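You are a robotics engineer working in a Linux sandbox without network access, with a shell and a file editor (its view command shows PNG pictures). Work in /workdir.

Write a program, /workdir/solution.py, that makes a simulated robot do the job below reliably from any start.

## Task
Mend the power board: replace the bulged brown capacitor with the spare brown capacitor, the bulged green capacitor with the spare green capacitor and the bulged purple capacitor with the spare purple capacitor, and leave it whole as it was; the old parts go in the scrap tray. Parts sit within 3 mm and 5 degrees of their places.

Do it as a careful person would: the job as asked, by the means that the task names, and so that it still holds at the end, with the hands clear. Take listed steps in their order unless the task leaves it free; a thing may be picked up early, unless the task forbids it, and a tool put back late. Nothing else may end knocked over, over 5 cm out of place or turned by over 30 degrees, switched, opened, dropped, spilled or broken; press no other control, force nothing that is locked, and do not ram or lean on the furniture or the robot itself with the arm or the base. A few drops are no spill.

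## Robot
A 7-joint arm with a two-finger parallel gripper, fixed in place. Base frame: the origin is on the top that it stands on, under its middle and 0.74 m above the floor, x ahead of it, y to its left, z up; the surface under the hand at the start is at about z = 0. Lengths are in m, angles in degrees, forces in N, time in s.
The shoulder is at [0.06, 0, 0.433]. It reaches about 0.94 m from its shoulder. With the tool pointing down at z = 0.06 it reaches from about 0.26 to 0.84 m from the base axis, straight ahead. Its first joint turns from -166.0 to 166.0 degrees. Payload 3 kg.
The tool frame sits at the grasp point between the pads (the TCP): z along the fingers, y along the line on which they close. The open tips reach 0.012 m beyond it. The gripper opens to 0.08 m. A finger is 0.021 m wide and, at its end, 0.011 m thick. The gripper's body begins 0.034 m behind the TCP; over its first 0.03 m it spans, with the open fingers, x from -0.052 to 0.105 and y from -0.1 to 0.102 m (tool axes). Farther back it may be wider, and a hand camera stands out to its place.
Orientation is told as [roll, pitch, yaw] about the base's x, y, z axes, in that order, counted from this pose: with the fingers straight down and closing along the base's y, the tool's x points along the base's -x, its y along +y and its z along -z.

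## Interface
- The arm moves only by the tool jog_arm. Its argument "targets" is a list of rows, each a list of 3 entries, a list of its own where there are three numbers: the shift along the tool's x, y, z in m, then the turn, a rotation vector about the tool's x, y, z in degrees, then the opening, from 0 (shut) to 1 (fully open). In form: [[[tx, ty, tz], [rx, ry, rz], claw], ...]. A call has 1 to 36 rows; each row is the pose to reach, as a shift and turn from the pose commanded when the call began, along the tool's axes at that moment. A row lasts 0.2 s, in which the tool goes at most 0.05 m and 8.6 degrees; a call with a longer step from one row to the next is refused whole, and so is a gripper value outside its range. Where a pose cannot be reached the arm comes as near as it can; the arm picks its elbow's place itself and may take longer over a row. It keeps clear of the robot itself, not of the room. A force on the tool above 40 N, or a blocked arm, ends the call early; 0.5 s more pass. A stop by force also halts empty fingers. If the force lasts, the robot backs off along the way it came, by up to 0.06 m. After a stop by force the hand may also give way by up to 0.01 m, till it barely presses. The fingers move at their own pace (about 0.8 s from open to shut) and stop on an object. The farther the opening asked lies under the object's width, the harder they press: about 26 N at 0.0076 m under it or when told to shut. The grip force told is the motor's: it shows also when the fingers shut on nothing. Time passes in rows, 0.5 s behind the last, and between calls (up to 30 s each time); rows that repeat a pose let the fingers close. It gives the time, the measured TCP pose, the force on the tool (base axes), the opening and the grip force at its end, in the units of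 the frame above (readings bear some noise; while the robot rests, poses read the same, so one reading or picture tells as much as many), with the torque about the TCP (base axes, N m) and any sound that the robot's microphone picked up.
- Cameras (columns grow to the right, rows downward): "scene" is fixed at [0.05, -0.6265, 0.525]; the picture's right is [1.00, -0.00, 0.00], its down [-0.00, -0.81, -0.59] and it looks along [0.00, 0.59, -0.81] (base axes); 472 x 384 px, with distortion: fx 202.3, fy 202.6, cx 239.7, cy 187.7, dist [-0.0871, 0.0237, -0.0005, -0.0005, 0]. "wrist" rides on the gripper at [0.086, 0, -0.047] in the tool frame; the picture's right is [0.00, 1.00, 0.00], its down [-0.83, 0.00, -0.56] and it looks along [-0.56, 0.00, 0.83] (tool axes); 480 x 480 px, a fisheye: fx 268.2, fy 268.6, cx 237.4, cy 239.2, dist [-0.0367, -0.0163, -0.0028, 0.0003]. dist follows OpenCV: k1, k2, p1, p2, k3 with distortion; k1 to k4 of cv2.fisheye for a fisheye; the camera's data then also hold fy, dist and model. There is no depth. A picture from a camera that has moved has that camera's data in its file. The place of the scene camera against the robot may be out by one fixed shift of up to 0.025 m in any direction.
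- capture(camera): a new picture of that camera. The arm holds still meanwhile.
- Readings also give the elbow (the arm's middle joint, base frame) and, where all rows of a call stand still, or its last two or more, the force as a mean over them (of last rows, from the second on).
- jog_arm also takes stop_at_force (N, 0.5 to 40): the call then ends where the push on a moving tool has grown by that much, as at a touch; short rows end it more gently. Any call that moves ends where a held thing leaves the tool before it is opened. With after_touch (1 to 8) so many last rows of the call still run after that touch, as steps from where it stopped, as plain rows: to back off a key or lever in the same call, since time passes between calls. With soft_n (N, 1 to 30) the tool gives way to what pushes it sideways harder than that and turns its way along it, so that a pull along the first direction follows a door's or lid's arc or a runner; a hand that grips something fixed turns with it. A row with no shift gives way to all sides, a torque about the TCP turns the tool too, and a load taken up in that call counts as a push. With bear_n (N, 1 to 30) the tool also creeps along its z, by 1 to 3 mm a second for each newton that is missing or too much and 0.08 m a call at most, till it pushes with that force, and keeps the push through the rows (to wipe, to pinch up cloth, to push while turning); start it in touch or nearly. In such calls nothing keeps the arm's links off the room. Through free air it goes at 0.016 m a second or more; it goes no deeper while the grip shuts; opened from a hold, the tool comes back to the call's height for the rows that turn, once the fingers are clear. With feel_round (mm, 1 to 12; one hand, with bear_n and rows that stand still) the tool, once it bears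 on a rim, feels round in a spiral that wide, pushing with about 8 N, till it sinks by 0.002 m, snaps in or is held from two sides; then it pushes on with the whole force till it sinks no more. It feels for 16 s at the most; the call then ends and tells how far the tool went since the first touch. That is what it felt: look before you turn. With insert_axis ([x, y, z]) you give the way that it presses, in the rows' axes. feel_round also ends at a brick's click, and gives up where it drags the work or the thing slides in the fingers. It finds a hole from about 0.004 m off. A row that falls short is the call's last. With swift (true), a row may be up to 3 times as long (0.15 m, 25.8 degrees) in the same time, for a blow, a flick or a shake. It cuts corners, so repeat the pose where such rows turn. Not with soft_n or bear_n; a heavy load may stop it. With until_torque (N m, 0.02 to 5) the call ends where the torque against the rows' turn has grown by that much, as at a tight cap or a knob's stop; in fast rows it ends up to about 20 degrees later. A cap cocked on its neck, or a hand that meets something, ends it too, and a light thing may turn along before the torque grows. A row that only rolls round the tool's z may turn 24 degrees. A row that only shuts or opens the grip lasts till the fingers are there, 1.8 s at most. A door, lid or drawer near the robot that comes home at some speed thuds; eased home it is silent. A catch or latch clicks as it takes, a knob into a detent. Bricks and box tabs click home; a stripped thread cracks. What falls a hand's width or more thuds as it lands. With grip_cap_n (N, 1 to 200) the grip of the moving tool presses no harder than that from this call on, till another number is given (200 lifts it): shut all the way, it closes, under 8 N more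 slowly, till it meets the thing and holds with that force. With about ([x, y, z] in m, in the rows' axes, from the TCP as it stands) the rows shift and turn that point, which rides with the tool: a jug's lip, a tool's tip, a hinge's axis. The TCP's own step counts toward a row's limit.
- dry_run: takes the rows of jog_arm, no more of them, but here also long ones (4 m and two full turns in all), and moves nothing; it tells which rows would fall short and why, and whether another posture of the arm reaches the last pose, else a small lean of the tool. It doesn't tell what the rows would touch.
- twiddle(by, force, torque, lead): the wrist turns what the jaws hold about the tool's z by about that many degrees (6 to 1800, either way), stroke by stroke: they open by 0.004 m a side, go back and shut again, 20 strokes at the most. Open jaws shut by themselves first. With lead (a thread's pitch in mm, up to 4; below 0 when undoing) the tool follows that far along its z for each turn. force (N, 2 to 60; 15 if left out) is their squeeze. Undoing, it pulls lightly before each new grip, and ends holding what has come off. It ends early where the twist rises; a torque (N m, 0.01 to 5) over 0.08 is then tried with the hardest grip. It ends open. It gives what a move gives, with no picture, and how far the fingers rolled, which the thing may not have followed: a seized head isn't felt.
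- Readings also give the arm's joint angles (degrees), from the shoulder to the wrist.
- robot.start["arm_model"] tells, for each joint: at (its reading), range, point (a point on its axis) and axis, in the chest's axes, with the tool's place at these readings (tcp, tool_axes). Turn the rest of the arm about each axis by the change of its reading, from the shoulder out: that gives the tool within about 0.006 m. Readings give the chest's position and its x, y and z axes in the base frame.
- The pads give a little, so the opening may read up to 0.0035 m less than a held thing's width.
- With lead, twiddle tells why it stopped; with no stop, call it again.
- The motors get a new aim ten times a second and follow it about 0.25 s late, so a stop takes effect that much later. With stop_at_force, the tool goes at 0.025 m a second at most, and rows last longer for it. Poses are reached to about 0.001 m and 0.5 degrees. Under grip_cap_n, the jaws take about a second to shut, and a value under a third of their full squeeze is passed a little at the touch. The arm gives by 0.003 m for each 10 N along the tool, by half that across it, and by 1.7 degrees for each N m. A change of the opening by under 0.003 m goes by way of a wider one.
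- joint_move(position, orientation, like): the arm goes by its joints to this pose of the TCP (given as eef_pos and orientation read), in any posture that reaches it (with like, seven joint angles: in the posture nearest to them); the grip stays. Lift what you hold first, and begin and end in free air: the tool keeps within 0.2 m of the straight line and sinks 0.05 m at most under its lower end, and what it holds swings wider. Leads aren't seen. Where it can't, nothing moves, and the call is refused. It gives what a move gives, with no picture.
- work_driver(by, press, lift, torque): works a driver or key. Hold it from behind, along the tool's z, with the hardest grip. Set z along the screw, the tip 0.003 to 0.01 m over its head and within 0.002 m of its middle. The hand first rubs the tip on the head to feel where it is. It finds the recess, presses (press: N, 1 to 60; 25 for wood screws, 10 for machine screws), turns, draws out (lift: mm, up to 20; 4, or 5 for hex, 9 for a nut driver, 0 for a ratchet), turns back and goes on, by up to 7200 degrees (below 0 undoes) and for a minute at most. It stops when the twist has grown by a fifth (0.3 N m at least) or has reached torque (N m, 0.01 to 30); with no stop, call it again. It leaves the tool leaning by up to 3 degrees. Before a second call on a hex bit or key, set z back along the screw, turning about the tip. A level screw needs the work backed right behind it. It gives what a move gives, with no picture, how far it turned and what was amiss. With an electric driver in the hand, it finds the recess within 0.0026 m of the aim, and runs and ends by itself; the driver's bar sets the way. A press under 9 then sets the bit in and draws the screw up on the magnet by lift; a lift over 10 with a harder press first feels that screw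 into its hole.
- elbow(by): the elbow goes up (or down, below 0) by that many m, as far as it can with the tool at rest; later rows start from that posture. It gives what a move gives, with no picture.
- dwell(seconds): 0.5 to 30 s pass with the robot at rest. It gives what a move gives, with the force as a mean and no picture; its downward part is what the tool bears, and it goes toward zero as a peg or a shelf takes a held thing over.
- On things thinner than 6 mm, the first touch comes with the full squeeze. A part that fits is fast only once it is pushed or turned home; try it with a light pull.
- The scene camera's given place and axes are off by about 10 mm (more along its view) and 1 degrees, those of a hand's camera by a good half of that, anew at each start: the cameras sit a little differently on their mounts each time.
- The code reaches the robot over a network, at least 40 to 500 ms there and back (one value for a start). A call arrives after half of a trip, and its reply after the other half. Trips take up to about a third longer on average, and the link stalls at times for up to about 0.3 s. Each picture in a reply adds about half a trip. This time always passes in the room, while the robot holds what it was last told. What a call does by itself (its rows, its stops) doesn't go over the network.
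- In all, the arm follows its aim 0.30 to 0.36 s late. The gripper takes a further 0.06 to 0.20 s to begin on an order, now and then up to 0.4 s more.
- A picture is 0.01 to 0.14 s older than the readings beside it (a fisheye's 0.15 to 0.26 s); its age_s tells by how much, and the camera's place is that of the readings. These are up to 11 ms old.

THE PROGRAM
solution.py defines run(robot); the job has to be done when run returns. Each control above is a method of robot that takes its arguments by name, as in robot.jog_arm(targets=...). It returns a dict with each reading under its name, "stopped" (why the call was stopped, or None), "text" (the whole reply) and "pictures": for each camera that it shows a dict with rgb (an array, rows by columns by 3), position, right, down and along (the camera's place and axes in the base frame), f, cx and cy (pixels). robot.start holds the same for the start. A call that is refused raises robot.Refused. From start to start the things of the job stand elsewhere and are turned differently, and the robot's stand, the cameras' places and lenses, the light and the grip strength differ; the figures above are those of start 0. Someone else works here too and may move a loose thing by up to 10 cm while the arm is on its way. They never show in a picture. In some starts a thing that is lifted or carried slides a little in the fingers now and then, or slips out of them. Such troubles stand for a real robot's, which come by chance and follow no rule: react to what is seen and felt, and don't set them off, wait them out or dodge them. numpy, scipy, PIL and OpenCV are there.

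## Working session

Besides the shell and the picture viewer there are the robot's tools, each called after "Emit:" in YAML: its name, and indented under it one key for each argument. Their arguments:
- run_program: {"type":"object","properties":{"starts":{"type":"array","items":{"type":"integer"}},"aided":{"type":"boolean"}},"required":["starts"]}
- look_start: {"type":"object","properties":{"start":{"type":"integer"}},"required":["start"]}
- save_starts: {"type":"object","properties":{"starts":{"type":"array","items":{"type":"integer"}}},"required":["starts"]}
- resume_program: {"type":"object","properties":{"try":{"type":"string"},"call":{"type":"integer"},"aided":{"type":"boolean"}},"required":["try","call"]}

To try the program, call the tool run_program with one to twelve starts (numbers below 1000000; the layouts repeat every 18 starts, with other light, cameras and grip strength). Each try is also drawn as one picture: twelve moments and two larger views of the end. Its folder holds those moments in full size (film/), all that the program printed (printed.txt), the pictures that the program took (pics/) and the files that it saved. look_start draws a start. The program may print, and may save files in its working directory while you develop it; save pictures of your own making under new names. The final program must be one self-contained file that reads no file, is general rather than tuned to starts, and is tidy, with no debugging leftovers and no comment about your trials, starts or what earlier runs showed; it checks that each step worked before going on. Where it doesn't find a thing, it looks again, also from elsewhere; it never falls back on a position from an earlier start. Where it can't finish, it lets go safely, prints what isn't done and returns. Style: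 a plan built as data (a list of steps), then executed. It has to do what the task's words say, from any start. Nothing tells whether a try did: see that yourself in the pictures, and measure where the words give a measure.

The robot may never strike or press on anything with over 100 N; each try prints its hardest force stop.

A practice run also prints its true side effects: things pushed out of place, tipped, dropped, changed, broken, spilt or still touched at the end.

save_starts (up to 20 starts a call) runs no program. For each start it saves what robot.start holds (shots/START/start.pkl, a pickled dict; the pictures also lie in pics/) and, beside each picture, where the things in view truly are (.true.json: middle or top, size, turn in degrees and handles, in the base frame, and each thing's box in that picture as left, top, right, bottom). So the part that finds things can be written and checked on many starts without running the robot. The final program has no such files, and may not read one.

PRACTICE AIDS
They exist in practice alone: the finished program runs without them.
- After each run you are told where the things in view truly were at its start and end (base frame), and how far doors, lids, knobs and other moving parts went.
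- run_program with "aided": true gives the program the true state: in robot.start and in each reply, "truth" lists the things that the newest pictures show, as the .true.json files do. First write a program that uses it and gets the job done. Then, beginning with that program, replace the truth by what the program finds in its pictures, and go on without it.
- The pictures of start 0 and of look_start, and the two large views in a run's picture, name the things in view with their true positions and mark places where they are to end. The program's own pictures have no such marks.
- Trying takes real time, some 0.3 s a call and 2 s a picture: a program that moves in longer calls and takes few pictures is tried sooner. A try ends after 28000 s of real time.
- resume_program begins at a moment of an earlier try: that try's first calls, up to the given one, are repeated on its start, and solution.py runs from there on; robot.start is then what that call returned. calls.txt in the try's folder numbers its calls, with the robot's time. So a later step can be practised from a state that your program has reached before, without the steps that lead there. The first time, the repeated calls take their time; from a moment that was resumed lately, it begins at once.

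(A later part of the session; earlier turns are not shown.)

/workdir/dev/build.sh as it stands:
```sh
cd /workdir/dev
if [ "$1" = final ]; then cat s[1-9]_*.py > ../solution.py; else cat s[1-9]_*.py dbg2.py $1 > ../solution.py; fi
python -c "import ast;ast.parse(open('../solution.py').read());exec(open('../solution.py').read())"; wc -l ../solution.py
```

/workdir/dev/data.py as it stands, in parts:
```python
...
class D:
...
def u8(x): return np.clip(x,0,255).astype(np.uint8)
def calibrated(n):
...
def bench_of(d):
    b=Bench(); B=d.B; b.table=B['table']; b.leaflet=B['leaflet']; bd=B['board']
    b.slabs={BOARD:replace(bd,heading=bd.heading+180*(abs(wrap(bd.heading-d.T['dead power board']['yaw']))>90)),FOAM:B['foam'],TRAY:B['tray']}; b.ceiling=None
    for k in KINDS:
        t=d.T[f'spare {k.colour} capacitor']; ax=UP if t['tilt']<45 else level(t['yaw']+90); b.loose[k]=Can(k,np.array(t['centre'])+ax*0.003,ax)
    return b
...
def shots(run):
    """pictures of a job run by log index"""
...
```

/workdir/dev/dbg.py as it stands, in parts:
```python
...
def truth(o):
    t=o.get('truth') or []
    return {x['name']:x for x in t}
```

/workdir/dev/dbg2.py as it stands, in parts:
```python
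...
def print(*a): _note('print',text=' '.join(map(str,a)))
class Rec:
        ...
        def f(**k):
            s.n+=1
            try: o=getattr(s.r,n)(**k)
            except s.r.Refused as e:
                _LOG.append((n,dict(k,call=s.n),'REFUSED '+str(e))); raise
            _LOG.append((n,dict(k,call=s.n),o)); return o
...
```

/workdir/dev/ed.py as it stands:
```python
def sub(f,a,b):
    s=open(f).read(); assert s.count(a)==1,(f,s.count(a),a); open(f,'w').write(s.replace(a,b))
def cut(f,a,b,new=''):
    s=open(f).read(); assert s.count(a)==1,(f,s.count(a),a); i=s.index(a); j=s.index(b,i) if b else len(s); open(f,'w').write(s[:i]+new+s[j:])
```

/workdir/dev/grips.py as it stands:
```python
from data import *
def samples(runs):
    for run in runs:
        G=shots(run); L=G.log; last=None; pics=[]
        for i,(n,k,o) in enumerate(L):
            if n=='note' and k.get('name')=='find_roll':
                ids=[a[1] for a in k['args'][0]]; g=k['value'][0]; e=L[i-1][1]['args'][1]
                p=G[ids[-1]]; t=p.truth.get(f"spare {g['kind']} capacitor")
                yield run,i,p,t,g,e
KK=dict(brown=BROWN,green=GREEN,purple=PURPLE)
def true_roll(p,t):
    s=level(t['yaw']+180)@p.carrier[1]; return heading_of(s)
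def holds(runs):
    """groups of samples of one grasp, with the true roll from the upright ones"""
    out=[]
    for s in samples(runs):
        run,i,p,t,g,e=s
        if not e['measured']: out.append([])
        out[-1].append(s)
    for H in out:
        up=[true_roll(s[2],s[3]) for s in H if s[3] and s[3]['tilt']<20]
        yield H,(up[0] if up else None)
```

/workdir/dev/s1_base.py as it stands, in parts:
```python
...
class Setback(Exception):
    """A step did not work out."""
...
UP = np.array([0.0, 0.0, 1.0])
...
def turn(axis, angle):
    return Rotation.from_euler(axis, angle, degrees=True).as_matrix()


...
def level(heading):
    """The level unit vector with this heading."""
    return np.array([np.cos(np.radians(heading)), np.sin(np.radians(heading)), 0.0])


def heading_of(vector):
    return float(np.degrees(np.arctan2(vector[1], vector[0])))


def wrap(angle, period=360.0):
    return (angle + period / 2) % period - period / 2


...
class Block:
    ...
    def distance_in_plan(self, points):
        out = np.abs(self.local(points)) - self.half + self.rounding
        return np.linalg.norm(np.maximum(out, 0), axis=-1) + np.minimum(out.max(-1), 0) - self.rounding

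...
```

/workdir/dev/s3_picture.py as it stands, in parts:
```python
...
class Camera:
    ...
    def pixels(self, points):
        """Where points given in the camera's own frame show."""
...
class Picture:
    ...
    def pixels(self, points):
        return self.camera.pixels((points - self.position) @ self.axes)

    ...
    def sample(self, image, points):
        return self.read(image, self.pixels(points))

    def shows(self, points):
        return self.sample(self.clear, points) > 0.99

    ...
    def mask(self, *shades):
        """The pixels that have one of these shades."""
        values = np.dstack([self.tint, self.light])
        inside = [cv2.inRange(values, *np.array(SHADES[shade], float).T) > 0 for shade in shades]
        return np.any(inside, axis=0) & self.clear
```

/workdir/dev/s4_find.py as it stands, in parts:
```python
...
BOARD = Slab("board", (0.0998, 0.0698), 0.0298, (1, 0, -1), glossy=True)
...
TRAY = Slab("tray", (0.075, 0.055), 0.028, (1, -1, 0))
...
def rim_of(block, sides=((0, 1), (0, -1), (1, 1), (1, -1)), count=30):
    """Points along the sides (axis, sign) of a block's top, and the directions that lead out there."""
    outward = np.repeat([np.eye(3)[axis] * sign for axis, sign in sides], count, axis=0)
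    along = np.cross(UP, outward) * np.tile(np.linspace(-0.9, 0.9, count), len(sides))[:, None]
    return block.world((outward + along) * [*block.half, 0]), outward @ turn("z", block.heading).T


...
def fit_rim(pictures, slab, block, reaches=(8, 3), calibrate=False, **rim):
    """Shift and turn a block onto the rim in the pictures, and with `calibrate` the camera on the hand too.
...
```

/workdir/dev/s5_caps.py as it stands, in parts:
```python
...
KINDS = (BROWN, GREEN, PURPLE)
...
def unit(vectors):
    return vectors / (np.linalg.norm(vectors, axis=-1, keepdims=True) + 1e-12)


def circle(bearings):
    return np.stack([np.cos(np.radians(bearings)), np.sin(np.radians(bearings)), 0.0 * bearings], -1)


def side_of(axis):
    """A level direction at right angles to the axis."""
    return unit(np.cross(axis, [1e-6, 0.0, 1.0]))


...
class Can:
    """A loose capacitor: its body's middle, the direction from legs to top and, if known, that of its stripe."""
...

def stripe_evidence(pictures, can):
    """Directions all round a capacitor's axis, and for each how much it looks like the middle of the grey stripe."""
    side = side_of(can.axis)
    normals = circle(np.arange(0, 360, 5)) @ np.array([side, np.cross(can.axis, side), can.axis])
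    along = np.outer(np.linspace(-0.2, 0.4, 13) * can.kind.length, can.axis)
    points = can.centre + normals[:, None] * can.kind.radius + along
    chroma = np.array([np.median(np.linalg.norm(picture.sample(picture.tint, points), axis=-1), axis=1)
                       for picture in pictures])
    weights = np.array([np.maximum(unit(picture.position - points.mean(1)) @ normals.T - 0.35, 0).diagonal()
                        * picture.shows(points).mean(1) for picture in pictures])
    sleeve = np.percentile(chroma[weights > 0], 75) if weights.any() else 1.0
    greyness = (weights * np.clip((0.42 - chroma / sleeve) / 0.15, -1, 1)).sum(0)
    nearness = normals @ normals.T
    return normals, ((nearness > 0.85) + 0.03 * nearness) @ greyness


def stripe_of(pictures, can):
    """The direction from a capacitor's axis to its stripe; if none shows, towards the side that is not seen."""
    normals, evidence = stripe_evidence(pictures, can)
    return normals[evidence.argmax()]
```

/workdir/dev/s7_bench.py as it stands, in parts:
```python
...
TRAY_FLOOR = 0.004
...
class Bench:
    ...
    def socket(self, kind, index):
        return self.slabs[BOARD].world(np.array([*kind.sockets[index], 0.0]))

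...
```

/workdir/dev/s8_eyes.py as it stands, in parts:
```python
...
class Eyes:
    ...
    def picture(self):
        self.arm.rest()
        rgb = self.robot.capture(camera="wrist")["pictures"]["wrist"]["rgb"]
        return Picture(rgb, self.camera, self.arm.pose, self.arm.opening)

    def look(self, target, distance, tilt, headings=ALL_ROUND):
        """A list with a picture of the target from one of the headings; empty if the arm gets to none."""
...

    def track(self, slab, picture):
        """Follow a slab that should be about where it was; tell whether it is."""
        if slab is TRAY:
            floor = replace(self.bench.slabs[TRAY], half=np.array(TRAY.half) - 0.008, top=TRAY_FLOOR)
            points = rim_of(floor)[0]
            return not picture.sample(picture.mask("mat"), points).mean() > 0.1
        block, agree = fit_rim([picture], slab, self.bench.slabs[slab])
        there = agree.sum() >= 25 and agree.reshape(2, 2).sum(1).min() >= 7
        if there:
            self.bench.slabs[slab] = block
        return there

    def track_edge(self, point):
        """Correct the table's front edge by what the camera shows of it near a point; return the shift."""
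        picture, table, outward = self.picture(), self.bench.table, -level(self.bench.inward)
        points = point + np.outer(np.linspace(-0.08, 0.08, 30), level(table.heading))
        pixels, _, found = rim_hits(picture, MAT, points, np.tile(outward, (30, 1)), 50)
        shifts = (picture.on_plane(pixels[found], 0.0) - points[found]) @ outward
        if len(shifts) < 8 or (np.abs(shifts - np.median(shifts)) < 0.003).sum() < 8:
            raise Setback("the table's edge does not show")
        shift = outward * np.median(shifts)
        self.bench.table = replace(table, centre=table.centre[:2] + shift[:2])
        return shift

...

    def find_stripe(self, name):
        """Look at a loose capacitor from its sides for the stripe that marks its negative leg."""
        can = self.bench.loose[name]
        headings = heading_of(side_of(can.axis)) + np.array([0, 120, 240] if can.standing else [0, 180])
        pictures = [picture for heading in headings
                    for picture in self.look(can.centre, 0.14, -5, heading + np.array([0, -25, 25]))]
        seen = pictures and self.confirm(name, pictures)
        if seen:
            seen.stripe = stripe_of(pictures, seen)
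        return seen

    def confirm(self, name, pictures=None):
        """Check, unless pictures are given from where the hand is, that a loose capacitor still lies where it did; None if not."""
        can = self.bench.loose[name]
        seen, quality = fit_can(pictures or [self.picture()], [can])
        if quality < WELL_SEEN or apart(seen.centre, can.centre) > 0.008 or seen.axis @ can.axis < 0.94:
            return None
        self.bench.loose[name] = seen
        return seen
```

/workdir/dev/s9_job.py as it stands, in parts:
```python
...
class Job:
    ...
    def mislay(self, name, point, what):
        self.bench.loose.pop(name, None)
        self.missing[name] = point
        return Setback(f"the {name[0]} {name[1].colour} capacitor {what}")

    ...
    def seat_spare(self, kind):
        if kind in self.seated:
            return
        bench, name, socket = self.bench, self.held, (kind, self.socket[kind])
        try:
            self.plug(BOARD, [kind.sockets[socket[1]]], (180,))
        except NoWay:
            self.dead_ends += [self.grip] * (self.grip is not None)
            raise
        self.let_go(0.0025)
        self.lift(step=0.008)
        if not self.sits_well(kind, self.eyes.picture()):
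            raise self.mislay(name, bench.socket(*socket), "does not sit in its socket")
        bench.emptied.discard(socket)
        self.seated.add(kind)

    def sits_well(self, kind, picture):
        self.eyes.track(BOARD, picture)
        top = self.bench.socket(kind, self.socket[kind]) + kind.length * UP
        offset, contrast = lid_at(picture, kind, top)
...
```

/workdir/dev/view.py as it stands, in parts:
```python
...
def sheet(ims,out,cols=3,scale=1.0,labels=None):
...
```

View /workdir/v/a.png

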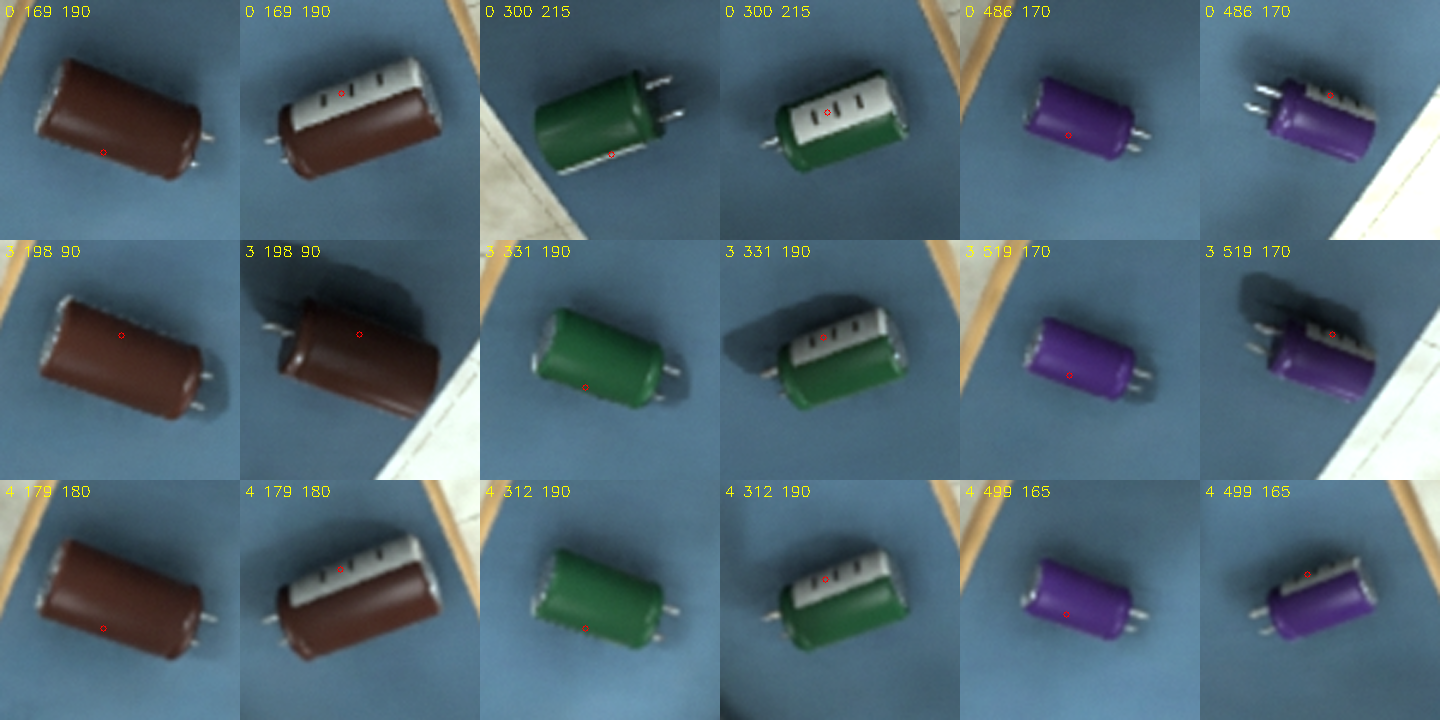

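```bash
cd /workdir/dev && cat > t.py <<'EOF'
from ed import *
cut('s5_caps.py','def stripe_evidence(',None,'''def stripe_of(pictures, can):
    """The direction from a capacitor's axis to its grey stripe; if none shows, towards the side that is not seen."""
    side = side_of(can.axis)
    normals = circle(np.arange(0, 360, 5)) @ np.array([side, np.cross(can.axis, side), can.axis])
    points = can.centre + normals[:, None] * can.kind.radius + np.outer(np.linspace(-0.2, 0.4, 13), can.axis) * can.kind.length
    chroma = np.median([np.linalg.norm(picture.sample(picture.tint, points), axis=-1) for picture in pictures], axis=2)
    facing = np.array([(unit(picture.position - points.mean(1)) * normals).sum(1) for picture in pictures])
    weights = np.maximum(facing - 0.35, 0) * [picture.shows(points).mean(1) for picture in pictures]
    sleeve = np.percentile(chroma[weights > 0], 75) if weights.any() else 1.0
    greyness = (weights * np.clip((0.42 - chroma / sleeve) / 0.15, -1, 1)).sum(0)
    nearness = normals @ normals.T
    return normals[np.argmax(((nearness > 0.85) + 0.03 * nearness) @ greyness)]


''')
cut('s8_eyes.py','    def track(self, slab','    def track_edge','''    def track(self, slab, picture):
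        """Follow a slab that should be about where it was; tell whether it is."""
        block = self.bench.slabs[slab]
        if slab is TRAY:
            floor = replace(block, half=np.array(TRAY.half) - 0.008, top=TRAY_FLOOR)
            return picture.sample(picture.mask("mat"), rim_of(floor)[0]).mean() < 0.1
        fitted, agree = fit_rim([picture], slab, block)
        if agree.sum() >= 25 and agree.reshape(2, 2).sum(1).min() >= 7:
            self.bench.slabs[slab] = fitted
            return True
        points, outward = rim_of(block)
        astray = (picture.sample(picture.mask(slab.shade), points + 0.005 * outward)
                  + picture.sample(picture.mask("mat"), points - 0.005 * outward))
        return agree.sum() >= 15 and astray.sum() < 6

''')
cut('s8_eyes.py','    def find_stripe(','    def confirm(','''    def from_aside(self, can, heading):
        """A list with a picture of a capacitor's side, from as low as the arm gets."""
        headings = heading + np.array([0, -25, 25])
        return self.look(can.centre, 0.15, -20, headings) or self.look(can.centre, 0.14, -3, headings)

    def find_stripe(self, name):
        """Look at a loose capacitor from its sides for the stripe that marks its negative leg."""
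        can = self.bench.loose[name]
        headings = heading_of(side_of(can.axis)) + np.array([0, 120, 240] if can.standing else [0, 180])
        pictures = [picture for heading in headings for picture in self.from_aside(can, heading)]
        seen = pictures and self.confirm(name, pictures)
        if seen:
            seen.stripe = stripe_of(pictures, seen)
        return seen

    def stripe_points(self, can, heading):
        """Whether the stripe of a standing capacitor is towards this heading rather than away from it."""
        pictures = []
        for side in (heading, heading + 180):
            pictures += self.from_aside(can, side)
            if pictures and stripe_of(pictures, can) @ level(heading) > 0.7:
                return True
        return not pictures or stripe_of(pictures, can) @ level(heading) > 0

''')
sub('s9_job.py','''            raise self.mislay(name, bench.socket(*socket), "does not sit in its socket")
''','''            raise self.mislay(name, bench.socket(*socket), "does not sit in its socket")
        can, minus = Can(kind, bench.socket(*socket) + kind.length / 2 * UP, UP), bench.slabs[BOARD].heading + 180
        bench.loose[name] = replace(can, stripe=-level(minus))
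        if not self.eyes.stripe_points(can, minus):
            raise Setback(f"the spare {kind.colour} capacitor sits the wrong way round")
        del bench.loose[name]
''')
EOF
python t.py; cat > t.py <<'EOF'
from grips import *
import random
class E(Eyes):
    def __init__(s,b): s.bench=b
rng=np.random.default_rng(0)
for run in ('024_start0','024_start1','024_start3','024_start4'):
    G=shots(run); L=G.log; d=calibrated(int(run[-1])); b=bench_of(d); blk=b.slabs[BOARD]; e=E(b); out=[]; fp=0;n=0
    for i in G.ids:
        p=G[i]
        if blk.distance_in_plan(p.carrier[0])<0 and p.carrier[0][2]<0.12 and len(out)<25:
            b.slabs[BOARD]=blk; r=e.track(BOARD,p); out.append('F' if not r else 'u' if b.slabs[BOARD] is not blk else 'k')
            for _ in range(4):
                b.slabs[BOARD]=replace(blk,centre=blk.centre+level(blk.heading+rng.choice([0,90,180,270])+rng.normal(0,3))[:2]*rng.uniform(.02,.1)); n+=1; fp+=e.track(BOARD,p)
    print(run,''.join(out),fp,n)
EOF
python t.py
```

```text
024_start0 uuuuuuuukuuuuuu 2 60
024_start1 uuuuuuukkkkkkk 0 56
024_start3 uuuuuuuuuuuuuuuuuuuuuuuuu 4 100
024_start4 uuuuuuuuuuuuuuuuuuuuuuuuu 5 100
```

```bash
cd /workdir/dev && sh build.sh && ls -la ../runs/024_start2 ../runs/024_start5 ../runs/024_start0 | head -50
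```

```text
1841 ../solution.py
../runs/024_start0:
total 59568
drwxr-xr-x  4 agent agent     4096 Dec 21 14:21 .
drwxr-xr-x 50 agent agent     4096 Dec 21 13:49 ..
-rw-r--r--  1 agent agent    10548 Jan  1  1970 calls.txt
drwxr-xr-x  2 agent agent     4096 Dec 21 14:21 film
-rw-r--r--  1 agent agent  1441454 Jan  1  1970 film.png
-rw-r--r--  1 agent agent 59429324 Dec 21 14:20 log.pkl
drwxr-xr-x  2 agent agent     4096 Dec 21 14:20 pics
-rw-r--r--  1 agent agent       73 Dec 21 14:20 printed.txt
-rw-r--r--  1 agent agent    88574 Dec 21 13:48 solution.py

../runs/024_start2:
total 120
drwxr-xr-x  4 agent agent  4096 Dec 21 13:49 .
drwxr-xr-x 50 agent agent  4096 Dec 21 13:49 ..
drwxr-xr-x  2 agent agent 20480 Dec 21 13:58 .link
drwxr-xr-x  2 agent agent  4096 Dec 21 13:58 pics
-rw-r--r--  1 agent agent     0 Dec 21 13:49 printed.txt
-rw-r--r--  1 agent agent 88574 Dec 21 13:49 solution.py

../runs/024_start5:
total 124
drwxr-xr-x  4 agent agent  4096 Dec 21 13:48 .
drwxr-xr-x 50 agent agent  4096 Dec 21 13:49 ..
drwxr-xr-x  2 agent agent 20480 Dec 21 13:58 .link
drwxr-xr-x  2 agent agent  4096 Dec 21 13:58 pics
-rw-r--r--  1 agent agent     0 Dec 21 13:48 printed.txt
-rw-r--r--  1 agent agent 88574 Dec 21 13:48 solution.py
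```

Emit:
run_program:
  starts: [2,3,5,1]
  aided: true

```text
start 2: the program ran to its end; ended at 631 s after 465 calls; force stops 0; side effects: none; picture: runs/025_start2/film.png
truly, at the start (base frame, m): dead power board middle [0.304, -0.003, 0.031], turned -19.0 degrees; spare brown capacitor middle [0.698, -0.089, 0.009], turned 180.0 degrees; spare green capacitor middle [0.484, -0.149, 0.023], turned -55.0 degrees; spare purple capacitor middle [0.632, -0.053, 0.006], turned -173.0 degrees; bulged brown capacitor middle [0.264, -0.028, 0.045], turned -19.0 degrees; bulged green capacitor middle [0.349, -0.016, 0.041], turned -19.0 degrees; bulged purple capacitor middle [0.368, -0.063, 0.039], turned -19.0 degrees; scrap top [0.57, 0.069, 0.004], turned -24.0 degrees; repair leaflet middle [0.472, 0.301, 0.133], turned -5.0 degrees; scrap tray middle [0.57, 0.069, 0.014], turned -24.0 degrees; dust blower middle [0.735, 0.213, 0.059], turned 180.0 degrees; dusting brush middle [0.73, 0.283, 0.065], turned 180.0 degrees; spares tray middle [0.552, -0.136, 0.007], turned 6.0 degrees; swab tube middle [0.805, 0.213, 0.047], turned 0.0 degrees; orange plug middle [0.216, 0.228, 0.009], turned 0.0 degrees
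truly, at the end (base frame, m): dead power board middle [0.304, -0.003, 0.031], turned -19.0 degrees; spare brown capacitor middle [0.265, -0.028, 0.043], turned -19.0 degrees; spare green capacitor middle [0.201, -0.176, 0.008], turned 180.0 degrees; spare purple capacitor middle [0.713, -0.042, 0.007], turned 168.0 degrees; bulged brown capacitor middle [0.597, 0.047, 0.013], turned -151.0 degrees; bulged green capacitor middle [0.572, 0.078, 0.012], turned -91.0 degrees; bulged purple capacitor middle [0.368, -0.063, 0.039], turned -19.0 degrees; scrap top [0.57, 0.069, 0.004], turned -24.0 degrees; spares tray middle [0.547, -0.044, 0.022], turned 56.0 degrees; orange plug middle [0.216, 0.228, 0.009], turned 0.0 degrees; purple plug middle [0.146, 0.228, 0.009], turned 0.0 degrees
8 of 12 cpu 184 ['the arm finds no clear way there', 'the holes for the green capacitor do not show', 'the holes for the green capacitor do not show', 'the holes for the green capacitor do not show', 'the holes for the green capacitor do not show', 'the holes for the green capacitor do not show', 'the holes for the green capacitor do not show', 'the holes for the green capacitor do not show', 'Not done: seat the spare green capacitor; put the bulged purple capacitor in the scrap tray; seat the spare purple capacitor; check the mended board']

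start 3: the program ran to its end; ended at 762 s after 500 calls; force stops 0; side effects: none; picture: runs/025_start3/film.png
truly, at the start (base frame, m): dead power board middle [0.233, -0.183, 0.031], turned -46.0 degrees; spare brown capacitor middle [0.2, -0.361, 0.009], turned -30.0 degrees; spare green capacitor middle [0.034, -0.301, 0.008], turned 129.0 degrees; spare purple capacitor middle [0.276, -0.518, 0.006], turned 17.0 degrees; bulged brown capacitor middle [0.186, -0.186, 0.045], turned -46.0 degrees; bulged green capacitor middle [0.267, -0.215, 0.041], turned -46.0 degrees; bulged purple capacitor middle [0.263, -0.265, 0.039], turned -46.0 degrees; scrap top [0.417, -0.323, 0.004], turned -49.0 degrees; spares tray middle [0.339, -0.46, 0.007], turned -48.0 degrees; scrap tray middle [0.417, -0.323, 0.014], turned -49.0 degrees; dust blower middle [0.635, -0.334, 0.059], turned 135.0 degrees; repair leaflet middle [0.505, -0.105, 0.133], turned -49.0 degrees
truly, at the end (base frame, m): dead power board middle [0.233, -0.183, 0.031], turned -46.0 degrees; spare brown capacitor middle [0.187, -0.186, 0.043], turned -46.0 degrees; spare green capacitor middle [0.267, -0.215, 0.04], turned -46.0 degrees; spare purple capacitor middle [0.263, -0.266, 0.038], turned -46.0 degrees; bulged brown capacitor middle [0.412, -0.334, 0.013], turned 76.0 degrees; bulged green capacitor middle [0.403, -0.271, 0.012], turned -2.0 degrees; bulged purple capacitor middle [0.379, -0.311, 0.01], turned 172.0 degrees; scrap top [0.417, -0.323, 0.004], turned -49.0 degrees; scrap tray middle [0.417, -0.323, 0.014], turned -49.0 degrees; repair leaflet middle [0.505, -0.105, 0.133], turned -49.0 degrees; orange plug middle [0.279, 0.044, 0.009], turned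 -45.0 degrees; spares tray middle [0.339, -0.459, 0.007], turned -48.0 degrees; red plug middle [0.254, 0.069, 0.009], turned -45.0 degrees; purple plug middle [0.229, 0.093, 0.009], turned -45.0 degrees; pink plug middle [0.204, 0.118, 0.009], turned -45.0 degrees; orange lead middle [0.359, 0.124, 0.006]
12 of 12 cpu 187 ['the spare green capacitor is no longer where it was']

start 5: the program ran to its end; ended at 818 s after 489 calls; force stops 0; side effects: none; picture: runs/025_start5/film.png
truly, at the start (base frame, m): dead power board middle [0.297, 0.108, 0.031], turned -24.0 degrees; spare brown capacitor middle [0.459, -0.021, 0.009], turned -19.0 degrees; spare green capacitor middle [0.724, 0.064, 0.008], turned 37.0 degrees; spare purple capacitor middle [0.422, -0.048, 0.006], turned -91.0 degrees; bulged brown capacitor middle [0.255, 0.087, 0.045], turned -24.0 degrees; bulged green capacitor middle [0.34, 0.091, 0.041], turned -24.0 degrees; bulged purple capacitor middle [0.356, 0.043, 0.039], turned -24.0 degrees; scrap top [0.589, 0.175, 0.004], turned -9.0 degrees; spares tray middle [0.562, 0.011, 0.007], turned 5.0 degrees
truly, at the end (base frame, m): dead power board middle [0.297, 0.108, 0.031], turned -24.0 degrees; spare brown capacitor middle [0.255, 0.087, 0.043], turned -24.0 degrees; spare green capacitor middle [0.34, 0.091, 0.04], turned -24.0 degrees; spare purple capacitor middle [0.356, 0.043, 0.038], turned -24.0 degrees; bulged brown capacitor middle [0.584, 0.147, 0.013], turned -61.0 degrees; bulged green capacitor middle [0.627, 0.163, 0.012], turned 0.0 degrees; scrap top [0.589, 0.175, 0.004], turned -9.0 degrees; spares tray middle [0.562, 0.011, 0.007], turned 5.0 degrees; scrap tray middle [0.589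, 0.175, 0.014], turned -9.0 degrees; orange plug middle [0.216, 0.328, 0.009], turned 0.0 degrees; repair leaflet middle [0.476, 0.38, 0.133], turned 5.0 degrees; red plug middle [0.181, 0.328, 0.009], turned 0.0 degrees; purple plug middle [0.146, 0.328, 0.009], turned 0.0 degrees; pink plug middle [0.111, 0.328, 0.009], turned 0.0 degrees; white plug middle [0.076, 0.328, 0.009], turned 0.0 degrees; orange lead middle [0.216, 0.441, 0.006]
12 of 12 cpu 160 ['the fingers do not get down beside the bulged brown capacitor', 'the fingers do not get down beside the bulged brown capacitor']

start 1: the program ran to its end; ended at 804 s after 450 calls; force stops 0; side effects: none; picture: runs/025_start1/film.png
truly, at the start (base frame, m): dead power board middle [0.276, 0.129, 0.031], turned 22.0 degrees; spare brown capacitor middle [0.607, 0.282, 0.009], turned -49.0 degrees; spare green capacitor middle [0.524, 0.257, 0.008], turned 29.0 degrees; spare purple capacitor middle [0.587, 0.34, 0.006], turned -93.0 degrees; bulged brown capacitor middle [0.262, 0.084, 0.045], turned 22.0 degrees; bulged green capacitor middle [0.318, 0.148, 0.041], turned 22.0 degrees; bulged purple capacitor middle [0.364, 0.125, 0.039], turned 22.0 degrees; scrap top [0.418, 0.41, 0.004], turned 36.0 degrees; repair leaflet middle [0.169, 0.516, 0.133], turned 40.0 degrees; dusting brush middle [0.351, 0.681, 0.065], turned -135.0 degrees; dust blower middle [0.404, 0.635, 0.059], turned -135.0 degrees; scrap tray middle [0.418, 0.41, 0.014], turned 36.0 degrees; orange plug middle [0.027, 0.279, 0.009], turned 45.0 degrees; screen spray middle [0.401, 0.73, 0.062], turned 45.0 degrees; swab tube middle [0.454, 0.684, 0.047], turned 45.0 degrees; red plug middle [0.002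, 0.254, 0.009], turned 45.0 degrees
truly, at the end (base frame, m): dead power board middle [0.275, 0.128, 0.031], turned 22.0 degrees; spare brown capacitor middle [0.261, 0.084, 0.043], turned 22.0 degrees; spare green capacitor middle [0.318, 0.147, 0.04], turned 22.0 degrees; spare purple capacitor middle [0.363, 0.124, 0.038], turned 22.0 degrees; scrap top [0.418, 0.411, 0.004], turned 36.0 degrees; spares tray middle [0.469, 0.283, 0.007], turned 47.0 degrees; scrap tray middle [0.418, 0.411, 0.014], turned 36.0 degrees; orange plug middle [0.027, 0.279, 0.009], turned 45.0 degrees; repair leaflet middle [0.169, 0.516, 0.133], turned 40.0 degrees
12 of 12 cpu 146 []
```

```bash
cd /workdir/dev; python tr.py 025_start2 -q | cut -c1-200 | sed -n 1,140p
```

```text
1 == look_over_table ()
5 == survey (0)
18     find_slab block([298.3  -2.7] 160.0)
19     find_slab block([ 554.2 -135. ] 4.4)
20     find_slab block([565.   64.5] 154.4)
21 >>> Done: find the board, the trays and the leaflet
22 == calibrate_camera ()
23   dry: would fall short: row 1 (row 1: the arm would meet the robot's body; short by 0.124 m and 50.0 degrees; another posture of the arm reaches the last po
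28   dry: would fall short: row 1 (row 1: the arm would meet the robot's body; short by 0.018 m and 122.0 degrees; another posture of the arm reaches the last p
45     find_slab block([306.1  -4.7] 161.7)
46     find_slab block([ 552.7 -137.1] 6.4)
47     find_slab block([569.9  70.9] 156.3)
48 >>> Done: measure the board and find the bulged capacitors
49 == find_spare (brown)
50 == inspect ((spare brown) [696.6 -88.6   9. ])
60     fit_can (can(brown [697.8 -91.6   9.2] 90) 0.814)
62 >>> Done: find the spare brown capacitor
63 == find_spare (green)
64 == inspect ((spare green) [205.4 204.8   8. ])
76     fit_can (can(green [184.6 204.7  20.5] U) 3.64e-06)
77     fit_can (can(green [236.1  99.8  12. ] U) 3.63e-06)
78 == inspect ((spare green) [ 490.7 -157.4    8. ])
79   dry: would fall short: row 1 (row 1: joint 2, 5, 7 at its end (1 is at the shoulder); short by 0.177 m and 68.0 degrees; another posture of the arm reaches
90     fit_can (can(green [ 483.  -148.6   25. ] U) 0.407)
92 >>> Done: find the spare green capacitor
93 == find_spare (purple)
94 == inspect ((spare purple) [638.4 -53.9   6.5])
103     fit_can (can(purple [631.9 -56.4   1.8] 97) -0.265)
104     fit_can (can(purple [697.3 -93.    7.2] 88) 4.42e-06)
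105     fit_can (can(purple [ 633.8 -207.5    6.7] -173) 7.42e-06)
106 == inspect ((spare purple) [204.6 205.3   6.5])
118     fit_can (can(purple [156.  203.   16.5] U) 4.96e-06)
119     fit_can (can(purple [233.7 101.   13.3] U) 5.31e-06)
120 == survey (0)
138 == inspect ((spare purple) [715.9 -47.2   6.5])
147     fit_can (can(purple [712.  -44.5   7. ] 79) 0.817)
149 >>> Done: find the spare purple capacitor
150 == take_out_old (brown)
163   c125 t198 jog_a  [265.2 -28.2  71.2] [  0   0 132] F [0.8 0.3 0.4] op16.9 pop 
167     find_holes ([264.5 -27.9  29.8] 0.839)
168 == scrap_old (brown)
169   dry: would fall short: row 1 (row 1: joint 5, 7 at its end (1 is at the shoulder); short by 0.206 m and 80.0 degrees; another posture of the arm reaches th
181 == inspect ((bulged brown) [586.   63.8  38. ])
190     fit_can (can(brown [600.6  43.9  13.7] 119) 0.668)
192 >>> Done: put the bulged brown capacitor in the scrap tray
193 == take_spare (brown)
194 == pick_up ((spare brown))
202     fit_can (can(brown [697.6 -92.1   9.2] -90) 0.769)
207 == stand_spare_up (brown)
208 == lay_at_edge ()
220 == take_by_top ((spare brown))
221 == find_stripe ((spare brown))
222   dry: would fall short: row 1 (row 1: the arm would meet the robot's body; short by 0.01 m and 28.0 degrees; another posture of the arm reaches the last pos
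235     fit_can (can(brown [ 260.6 -174.8    9.1] -87) 0.704)
236     stripe_of [ 964.4   55.  -258.8]
238   dry: would fall short: row 1 (row 1: joint 2, 7 at its end (1 is at the shoulder); short by 0.045 m and 87.0 degrees; another posture of the arm reaches th
247     fit_can (can(brown [ 261.4 -173.8    9.1] -89) 0.72)
256     locate_grip (grip([-3.4 -0.1 -4.3] l-0.2 r105.1) 0.586)
257     find_roll (grip([-3.4 -0.1 -4.3] l-0.2 r96.7) 0.905)
258 == turn_spare_for_socket (brown)
260 == seat_spare (brown)
261 == plug (board ((-0.03 -0.036)) (180))
266 joint_move REFUSED it found no way there; nothing moved
268 joint_move REFUSED it found no way there; nothing moved
270 joint_move REFUSED it found no way there; nothing moved
271 joint_move REFUSED it found no way there; nothing moved
272 joint_move REFUSED it found no way there; nothing moved
273 joint_move REFUSED it found no way there; nothing moved
274 joint_move REFUSED it found no way there; nothing moved
275 joint_move REFUSED it found no way there; nothing moved
276 joint_move REFUSED it found no way there; nothing moved
277 >>> the arm finds no clear way there
278 == recover ()
280 == take_spare (brown)
281 == stand_spare_up (brown)
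282 == turn_spare_for_socket (brown)
283 == stand_in_foam ()
289     find_holes ([ 551.4 -136.6   13. ] 0.336)
290     find_holes ([ 551.7 -136.4   13. ] 0.242)
291     find_holes ([ 510.6 -141.1   13. ] 0.221)
292     find_holes ([ 510.6 -141.3   13. ] 0.305)
293     find_holes ([ 593.3 -131.9   13. ] 0.333)
294     find_holes ([ 593.4 -132.    13. ] 0.225)
295 == plug (foam ((0 0) (0.04 0)) (0 180))
301     locate_grip (grip([-3.4 -0.  -2.4] l-1.8 r96.7) 0.619)
302     find_roll (grip([-3.4 -0.  -2.4] l-1.8 r98.0) 0.88)
306     locate_grip (grip([-3.4 -0.  -2.4] l-1.9 r98.0) 0.613)
307     find_roll (grip([-3.4 -0.  -2.4] l-1.9 r97.9) 0.88)
308     find_holes ([ 551.8 -136.6   13. ] 0.483)
309 == push_in (([ 552.7 -140.    42.7] (3, 3)) foam)
314 == pick_up ((spare brown))
341     fit_can (can(brown [ 552.1 -135.9   29. ] U) 0.747)
348     locate_grip (grip([ 0.  -0.2 -2.6] l-0.2 r149.9) 0.611)
349     find_roll (grip([ 0.  -0.2 -2.6] l-0.2 r150.4) 0.815)
350 == seat_spare (brown)
351 == plug (board ((-0.03 -0.036)) (180))
361     locate_grip (grip([ 0.  -0.1 -1.2] l-1.2 r150.4) 0.593)
362     find_roll (grip([ 0.  -0.1 -1.2] l-1.2 r151.8) 0.863)
366     locate_grip (grip([ 0.  -0.1 -1.2] l-1.3 r151.8) 0.583)
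367     find_roll (grip([ 0.  -0.1 -1.2] l-1.3 r151.9) 0.859)
368     find_holes ([264.7 -27.8  29.8] 0.92)
369 == push_in (([264.6 -27.9  60.6] (3, 3)) board)
372   c282 t386 jog_a {'bear_n': 10, 'feel_round': 3} [264.6 -27.8  60.7] [  0   1 133] F [0.1 0.2 1.6] op17.0 snap stopped in row 3: it sank and bears again, or is held from two sides; 
377     lid_at (0.000826 0.573)
378   dry: would fall short: row 1 (row 1: the arm would meet the robot's body; short by 0.009 m and 147.0 degrees; another posture of the arm reaches the last p
380 joint_move REFUSED it found no way there; nothing moved
385     stripe_of [-965.9  258.8    0. ]
386 >>> Done: seat the spare brown capacitor
387 == take_out_old (green)
398   c304 t418 jog_a  [348.7 -16.2  64.7] [  0   0 162] F [-0.4 -0.3 -0.4] op14.6 pop 
402     find_holes ([348.9 -16.4  29.8] 0.936)
403 == scrap_old (green)
415 == inspect ((bulged green) [553.9  77.9  31. ])
424     fit_can (can(green [574.4  78.3  10.8] -179) 0.748)
426 >>> Done: put the bulged green capacitor in the scrap tray
427 == take_spare (green)
428 == pick_up ((spare green))
429 == find_stripe ((spare green))
444     fit_can (can(green [ 483.7 -148.8   25.6] U) 0.539)
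445     stripe_of [-573.6  819.2    0. ]
457   dry: would fall short: row 1 (row 1: joint 7 at its end (1 is at the shoulder); short by 0.036 m and 29.0 degrees; another posture of the arm reaches the l
466     fit_can (can(green [ 484.4 -149.6   25.6] U) 0.624)
471 == stand_spare_up (green)
474     locate_grip (grip([-0.6 -0.1 -3.1] l-0.8 r164.9) 0.596)
475     find_roll (grip([-0.6 -0.1 -3.1] l-0.8 r164.6) 0.898)
476 == turn_spare_for_socket (green)
478 == seat_spare (green)
479 == plug (board ((0.046 0.002)) (180))
487     locate_grip (grip([-0.6 -0.  -2.9] l-0.4 r164.6) 0.547)
488     find_roll (grip([-0.6 -0.  -2.9] l-0.4 r164.4) 0.856)
492     locate_grip (grip([-0.6 -0.  -3. ] l0.3 r164.4) 0.548)
493     find_roll (grip([-0.6 -0.  -3. ] l0.3 r164.2) 0.856)
494     find_holes ([351.2 -19.1  29.8] 0.292)
495 >>> the holes for the green capacitor do not show
496 == recover ()
499 == take_spare (green)
500 == stand_spare_up (green)
501 == turn_spare_for_socket (green)
503 == seat_spare (green)
504 == plug (board ((0.046 0.002)) (180))
```

View /workdir/runs/025_start2/film.png

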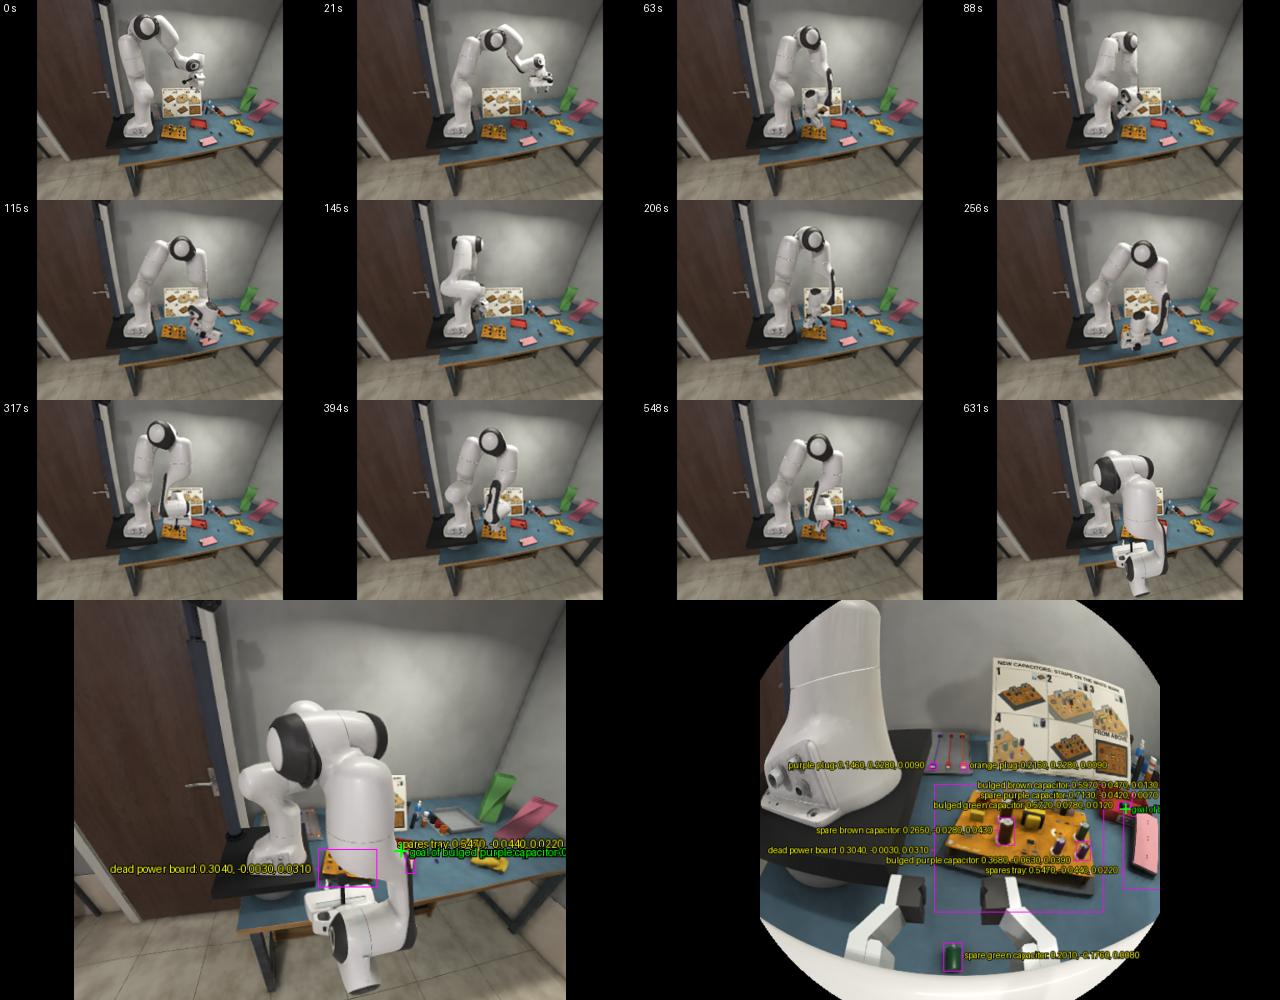

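```bash
cd /workdir/dev && python tr.py 025_start2 427 520 | cut -c1-170 | grep -v dry; cat > t.py <<'EOF'
from grips import *
G=shots('025_start2'); ids=[i for i in G.ids if 428<i<500]
for i in ids:
    t=G[i].truth; print(i,[(n[:11],t[n]['middle'] if 'middle' in t[n] else t[n].get('centre'),t[n].get('tilt')) for n in t if n in('spares tray','spare green capacitor')])
sheet([u8(G[i].rgb) for i in ids],'../v/a.png',4,0.75,ids)
EOF
python t.py
```

```text
427 == take_spare (green)
428 == pick_up ((spare green))
429 == find_stripe ((spare green))
431   c328 t450 joint  [ 470.9 -127.3   99.5] [  0 -20 -65] F [0.4 0.4 0.1] op27.7  
433   capture
435   c332 t454 joint  [ 462.7 -141.9   90.1] [  1  -7 -18] F [-0.4  0.1 -0.5] op27.7  
436   c333 t456 joint  [ 462.9 -162.    98.9] [  0 -20  30] F [-0.7  0.3 -0.1] op27.7  
438   capture
440   c337 t461 joint  [ 466.4 -192.8   73.6] [ 3 -8 77] F [-0.7  0.8 -0.1] op27.7  
441   c338 t463 joint  [ 498.7 -167.3   98.9] [  0 -20 125] F [1.  0.1 0.3] op27.7  
443   capture
444     fit_can (can(green [ 483.7 -148.8   25.6] U) 0.539)
445     stripe_of [-573.6  819.2    0. ]
460   c355 t473 jog_a  [ 498.6 -167.3   98.8] [  0 -20 125] F [-0.4 -0.3 -0.4] op23.6  
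462   c357 t479 joint  [ 484.1 -148.5   80.5] [  0   0 110] F [ 0.7  0.1 -0.3] op23.6  
465   capture
466     fit_can (can(green [ 484.4 -149.6   25.6] U) 0.624)
467   c361 t482 jog_a  [ 485.  -150.    65.1] [  0   0 110] F [-0.3  0.   0.6] op23.6  
468   c362 t483 jog_a {'stop_at_force': 4.0} [ 484.8 -150.2   35.2] [  0   0 110] F [-1.2 -0.4 -0.1] op23.6  
469   c363 t484 jog_a  [ 484.8 -150.    35.2] [  0   0 110] F [ 0.3 -0.2 -0.5] op14.6  
470   c364 t486 jog_a  [ 485.6 -150.3   80. ] [  0   0 110] F [-0.4  0.1  0. ] op14.6  
471 == stand_spare_up (green)
473   capture
474     locate_grip (grip([-0.6 -0.1 -3.1] l-0.8 r164.9) 0.596)
475     find_roll (grip([-0.6 -0.1 -3.1] l-0.8 r164.6) 0.898)
476 == turn_spare_for_socket (green)
478 == seat_spare (green)
479 == plug (board ((0.046 0.002)) (180))
481   c369 t492 joint  [ 490.2 -151.1  110.2] [  0   0 110] F [ 0.9  1.2 -1.5] op14.6  
482   c370 t494 joint  [353.9 -16.7 126.9] [  0   1 146] F [ 0.1  0.2 -1.8] op14.6  
483   c371 t496 joint  [349.9 -16.8  96.8] [  0   1 146] F [-0.9 -0.8 -0.4] op14.6  
486   capture
487     locate_grip (grip([-0.6 -0.  -2.9] l-0.4 r164.6) 0.547)
488     find_roll (grip([-0.6 -0.  -2.9] l-0.4 r164.4) 0.856)
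489   c375 t500 jog_a {'stop_at_force': 6.0} [351.  -16.3  92.6] [ -1   1 146] F [0.2 0.6 2.6] op14.6  stopped in row 4: the force on the tool changed by as much as was a
491   capture
492     locate_grip (grip([-0.6 -0.  -3. ] l0.3 r164.4) 0.548)
493     find_roll (grip([-0.6 -0.  -3. ] l0.3 r164.2) 0.856)
494     find_holes ([351.2 -19.1  29.8] 0.292)
495 >>> the holes for the green capacitor do not show
496 == recover ()
498   c379 t506 jog_a  [348.2 -16.7  98.1] [  0   1 146] F [-0.9  0.8 -1. ] op14.6  
499 == take_spare (green)
500 == stand_spare_up (green)
501 == turn_spare_for_socket (green)
503 == seat_spare (green)
504 == plug (board ((0.046 0.002)) (180))
506   c382 t508 joint  [349.1 -17.2  96.9] [  0   0 146] F [-0.3 -0.5 -1.7] op14.6  
509   capture
510     locate_grip (grip([-0.6 -0.1 -3.1] l0.5 r164.2) 0.534)
511     find_roll (grip([-0.6 -0.1 -3.1] l0.5 r164.4) 0.876)
512   c386 t512 jog_a {'stop_at_force': 6.0} [350.1 -17.4  92.1] [ -1   0 146] F [-0.4 -1.   3.2] op14.6  stopped in row 4: the force on the tool changed by as much as wa
514   capture
515     locate_grip (grip([-0.6 -0.1 -3.1] l0.6 r164.4) 0.536)
516     find_roll (grip([-0.6 -0.1 -3.1] l0.6 r164.5) 0.867)
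517     find_holes ([349.2 -19.   29.8] 0.311)
518 >>> the holes for the green capacitor do not show
519 == recover ()
433 [('spare green', [0.484, -0.149, 0.023], 0), ('spares tray', [0.552, -0.136, 0.007], 0)]
438 [('spare green', [0.484, -0.149, 0.023], 0), ('spares tray', [0.552, -0.136, 0.007], 0)]
443 [('spare green', [0.484, -0.149, 0.023], 0), ('spares tray', [0.552, -0.136, 0.007], 0)]
465 [('spare green', [0.484, -0.149, 0.023], 0), ('spares tray', [0.552, -0.136, 0.007], 0)]
473 [('spare green', [0.485, -0.149, 0.067], 0), ('spares tray', [0.553, -0.137, 0.05], 2)]
486 [('spare green', [0.349, -0.016, 0.084], 1), ('spares tray', [0.396, 0.034, 0.066], 2)]
491 [('spare green', [0.349, -0.016, 0.08], 1), ('spares tray', [0.397, 0.034, 0.065], 2)]
```

View /workdir/v/a.png

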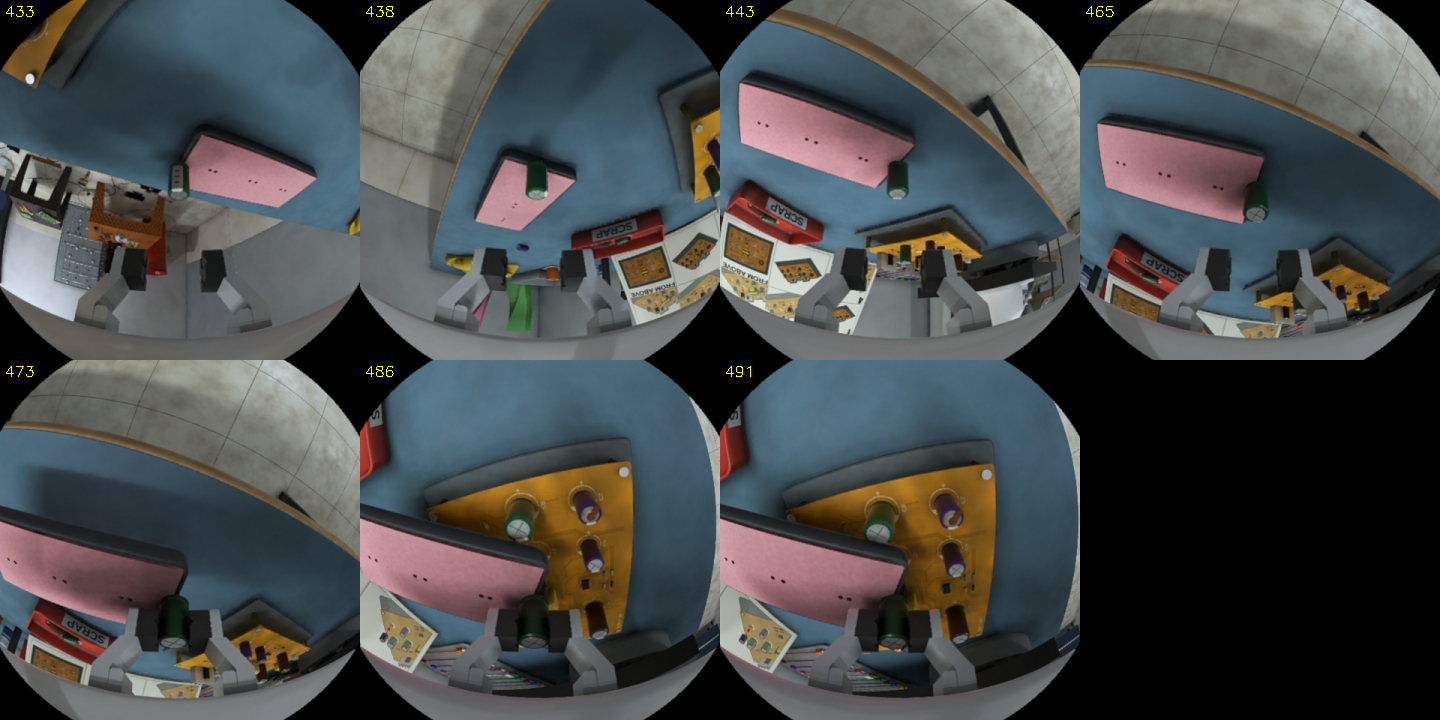

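```bash
cd /workdir/dev && cat > t.py <<'EOF'
from grips import *
ims=[];lab=[]
for n in range(18):
    d=D(n); f=d.T['spares tray']
    for k in KINDS:
        t=d.T[f'spare {k.colour} capacitor']; loc=(np.array(t['centre'])-f['centre'])@turn('z',f['yaw'])
        if t['tilt']<85 or t['tilt']>95 or (abs(loc[0])<0.095 and abs(loc[1])<0.06):
            print(n,k.colour,'loc',np.round(loc*1000,1),'z',t['centre'][2],'yaw rel',round(wrap(t['yaw']-f['yaw'])),'tilt',t['tilt'], f.get('size'))
            if t['tilt']<85:
              for p in d.P[k.colour]:
                c=np.round(p.pixels(np.array(t['centre']))).astype(int); ims.append(cv2.resize(u8(p.rgb*1.5)[max(c[1]-45,0):c[1]+45,max(c[0]-45,0):c[0]+45],None,fx=4,fy=4,interpolation=cv2.INTER_CUBIC)); lab.append(n)
G=shots('025_start2')
for i in (433,438,443,473):
    p=G[i]; c=np.round(p.pixels(np.array(p.truth['spare green capacitor']['centre']))).astype(int); ims.append(cv2.resize(u8(p.rgb*1.8)[c[1]-55:c[1]+35,c[0]-45:c[0]+45],None,fx=4,fy=4,interpolation=cv2.INTER_CUBIC)); lab.append(i)
sheet(ims,'../v/a.png',4,1,lab)
EOF
python t.py
```

```text
1 green loc [ 18.5 -58.    1. ] z 0.008 yaw rel -18 tilt 90 [0.14, 0.07, 0.013]
2 green loc [-69.   -5.8  16. ] z 0.023 yaw rel -61 tilt 1 [0.14, 0.07, 0.013]
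9 green loc [-29.8  35.1  16. ] z 0.023 yaw rel -72 tilt 1 [0.14, 0.07, 0.013]
12 green loc [-53.   34.6  16. ] z 0.023 yaw rel -62 tilt 5 [0.14, 0.07, 0.013]
12 purple loc [-1.4 50.9 -1. ] z 0.006 yaw rel 41 tilt 90 [0.14, 0.07, 0.013]
13 green loc [ 63.7 -57.9   1. ] z 0.008 yaw rel 176 tilt 90 [0.14, 0.07, 0.013]
14 brown loc [-93. -51.   2.] z 0.009 yaw rel -51 tilt 90 [0.14, 0.07, 0.013]
15 purple loc [89.  26.3 -1. ] z 0.006 yaw rel 81 tilt 90 [0.14, 0.07, 0.013]
```

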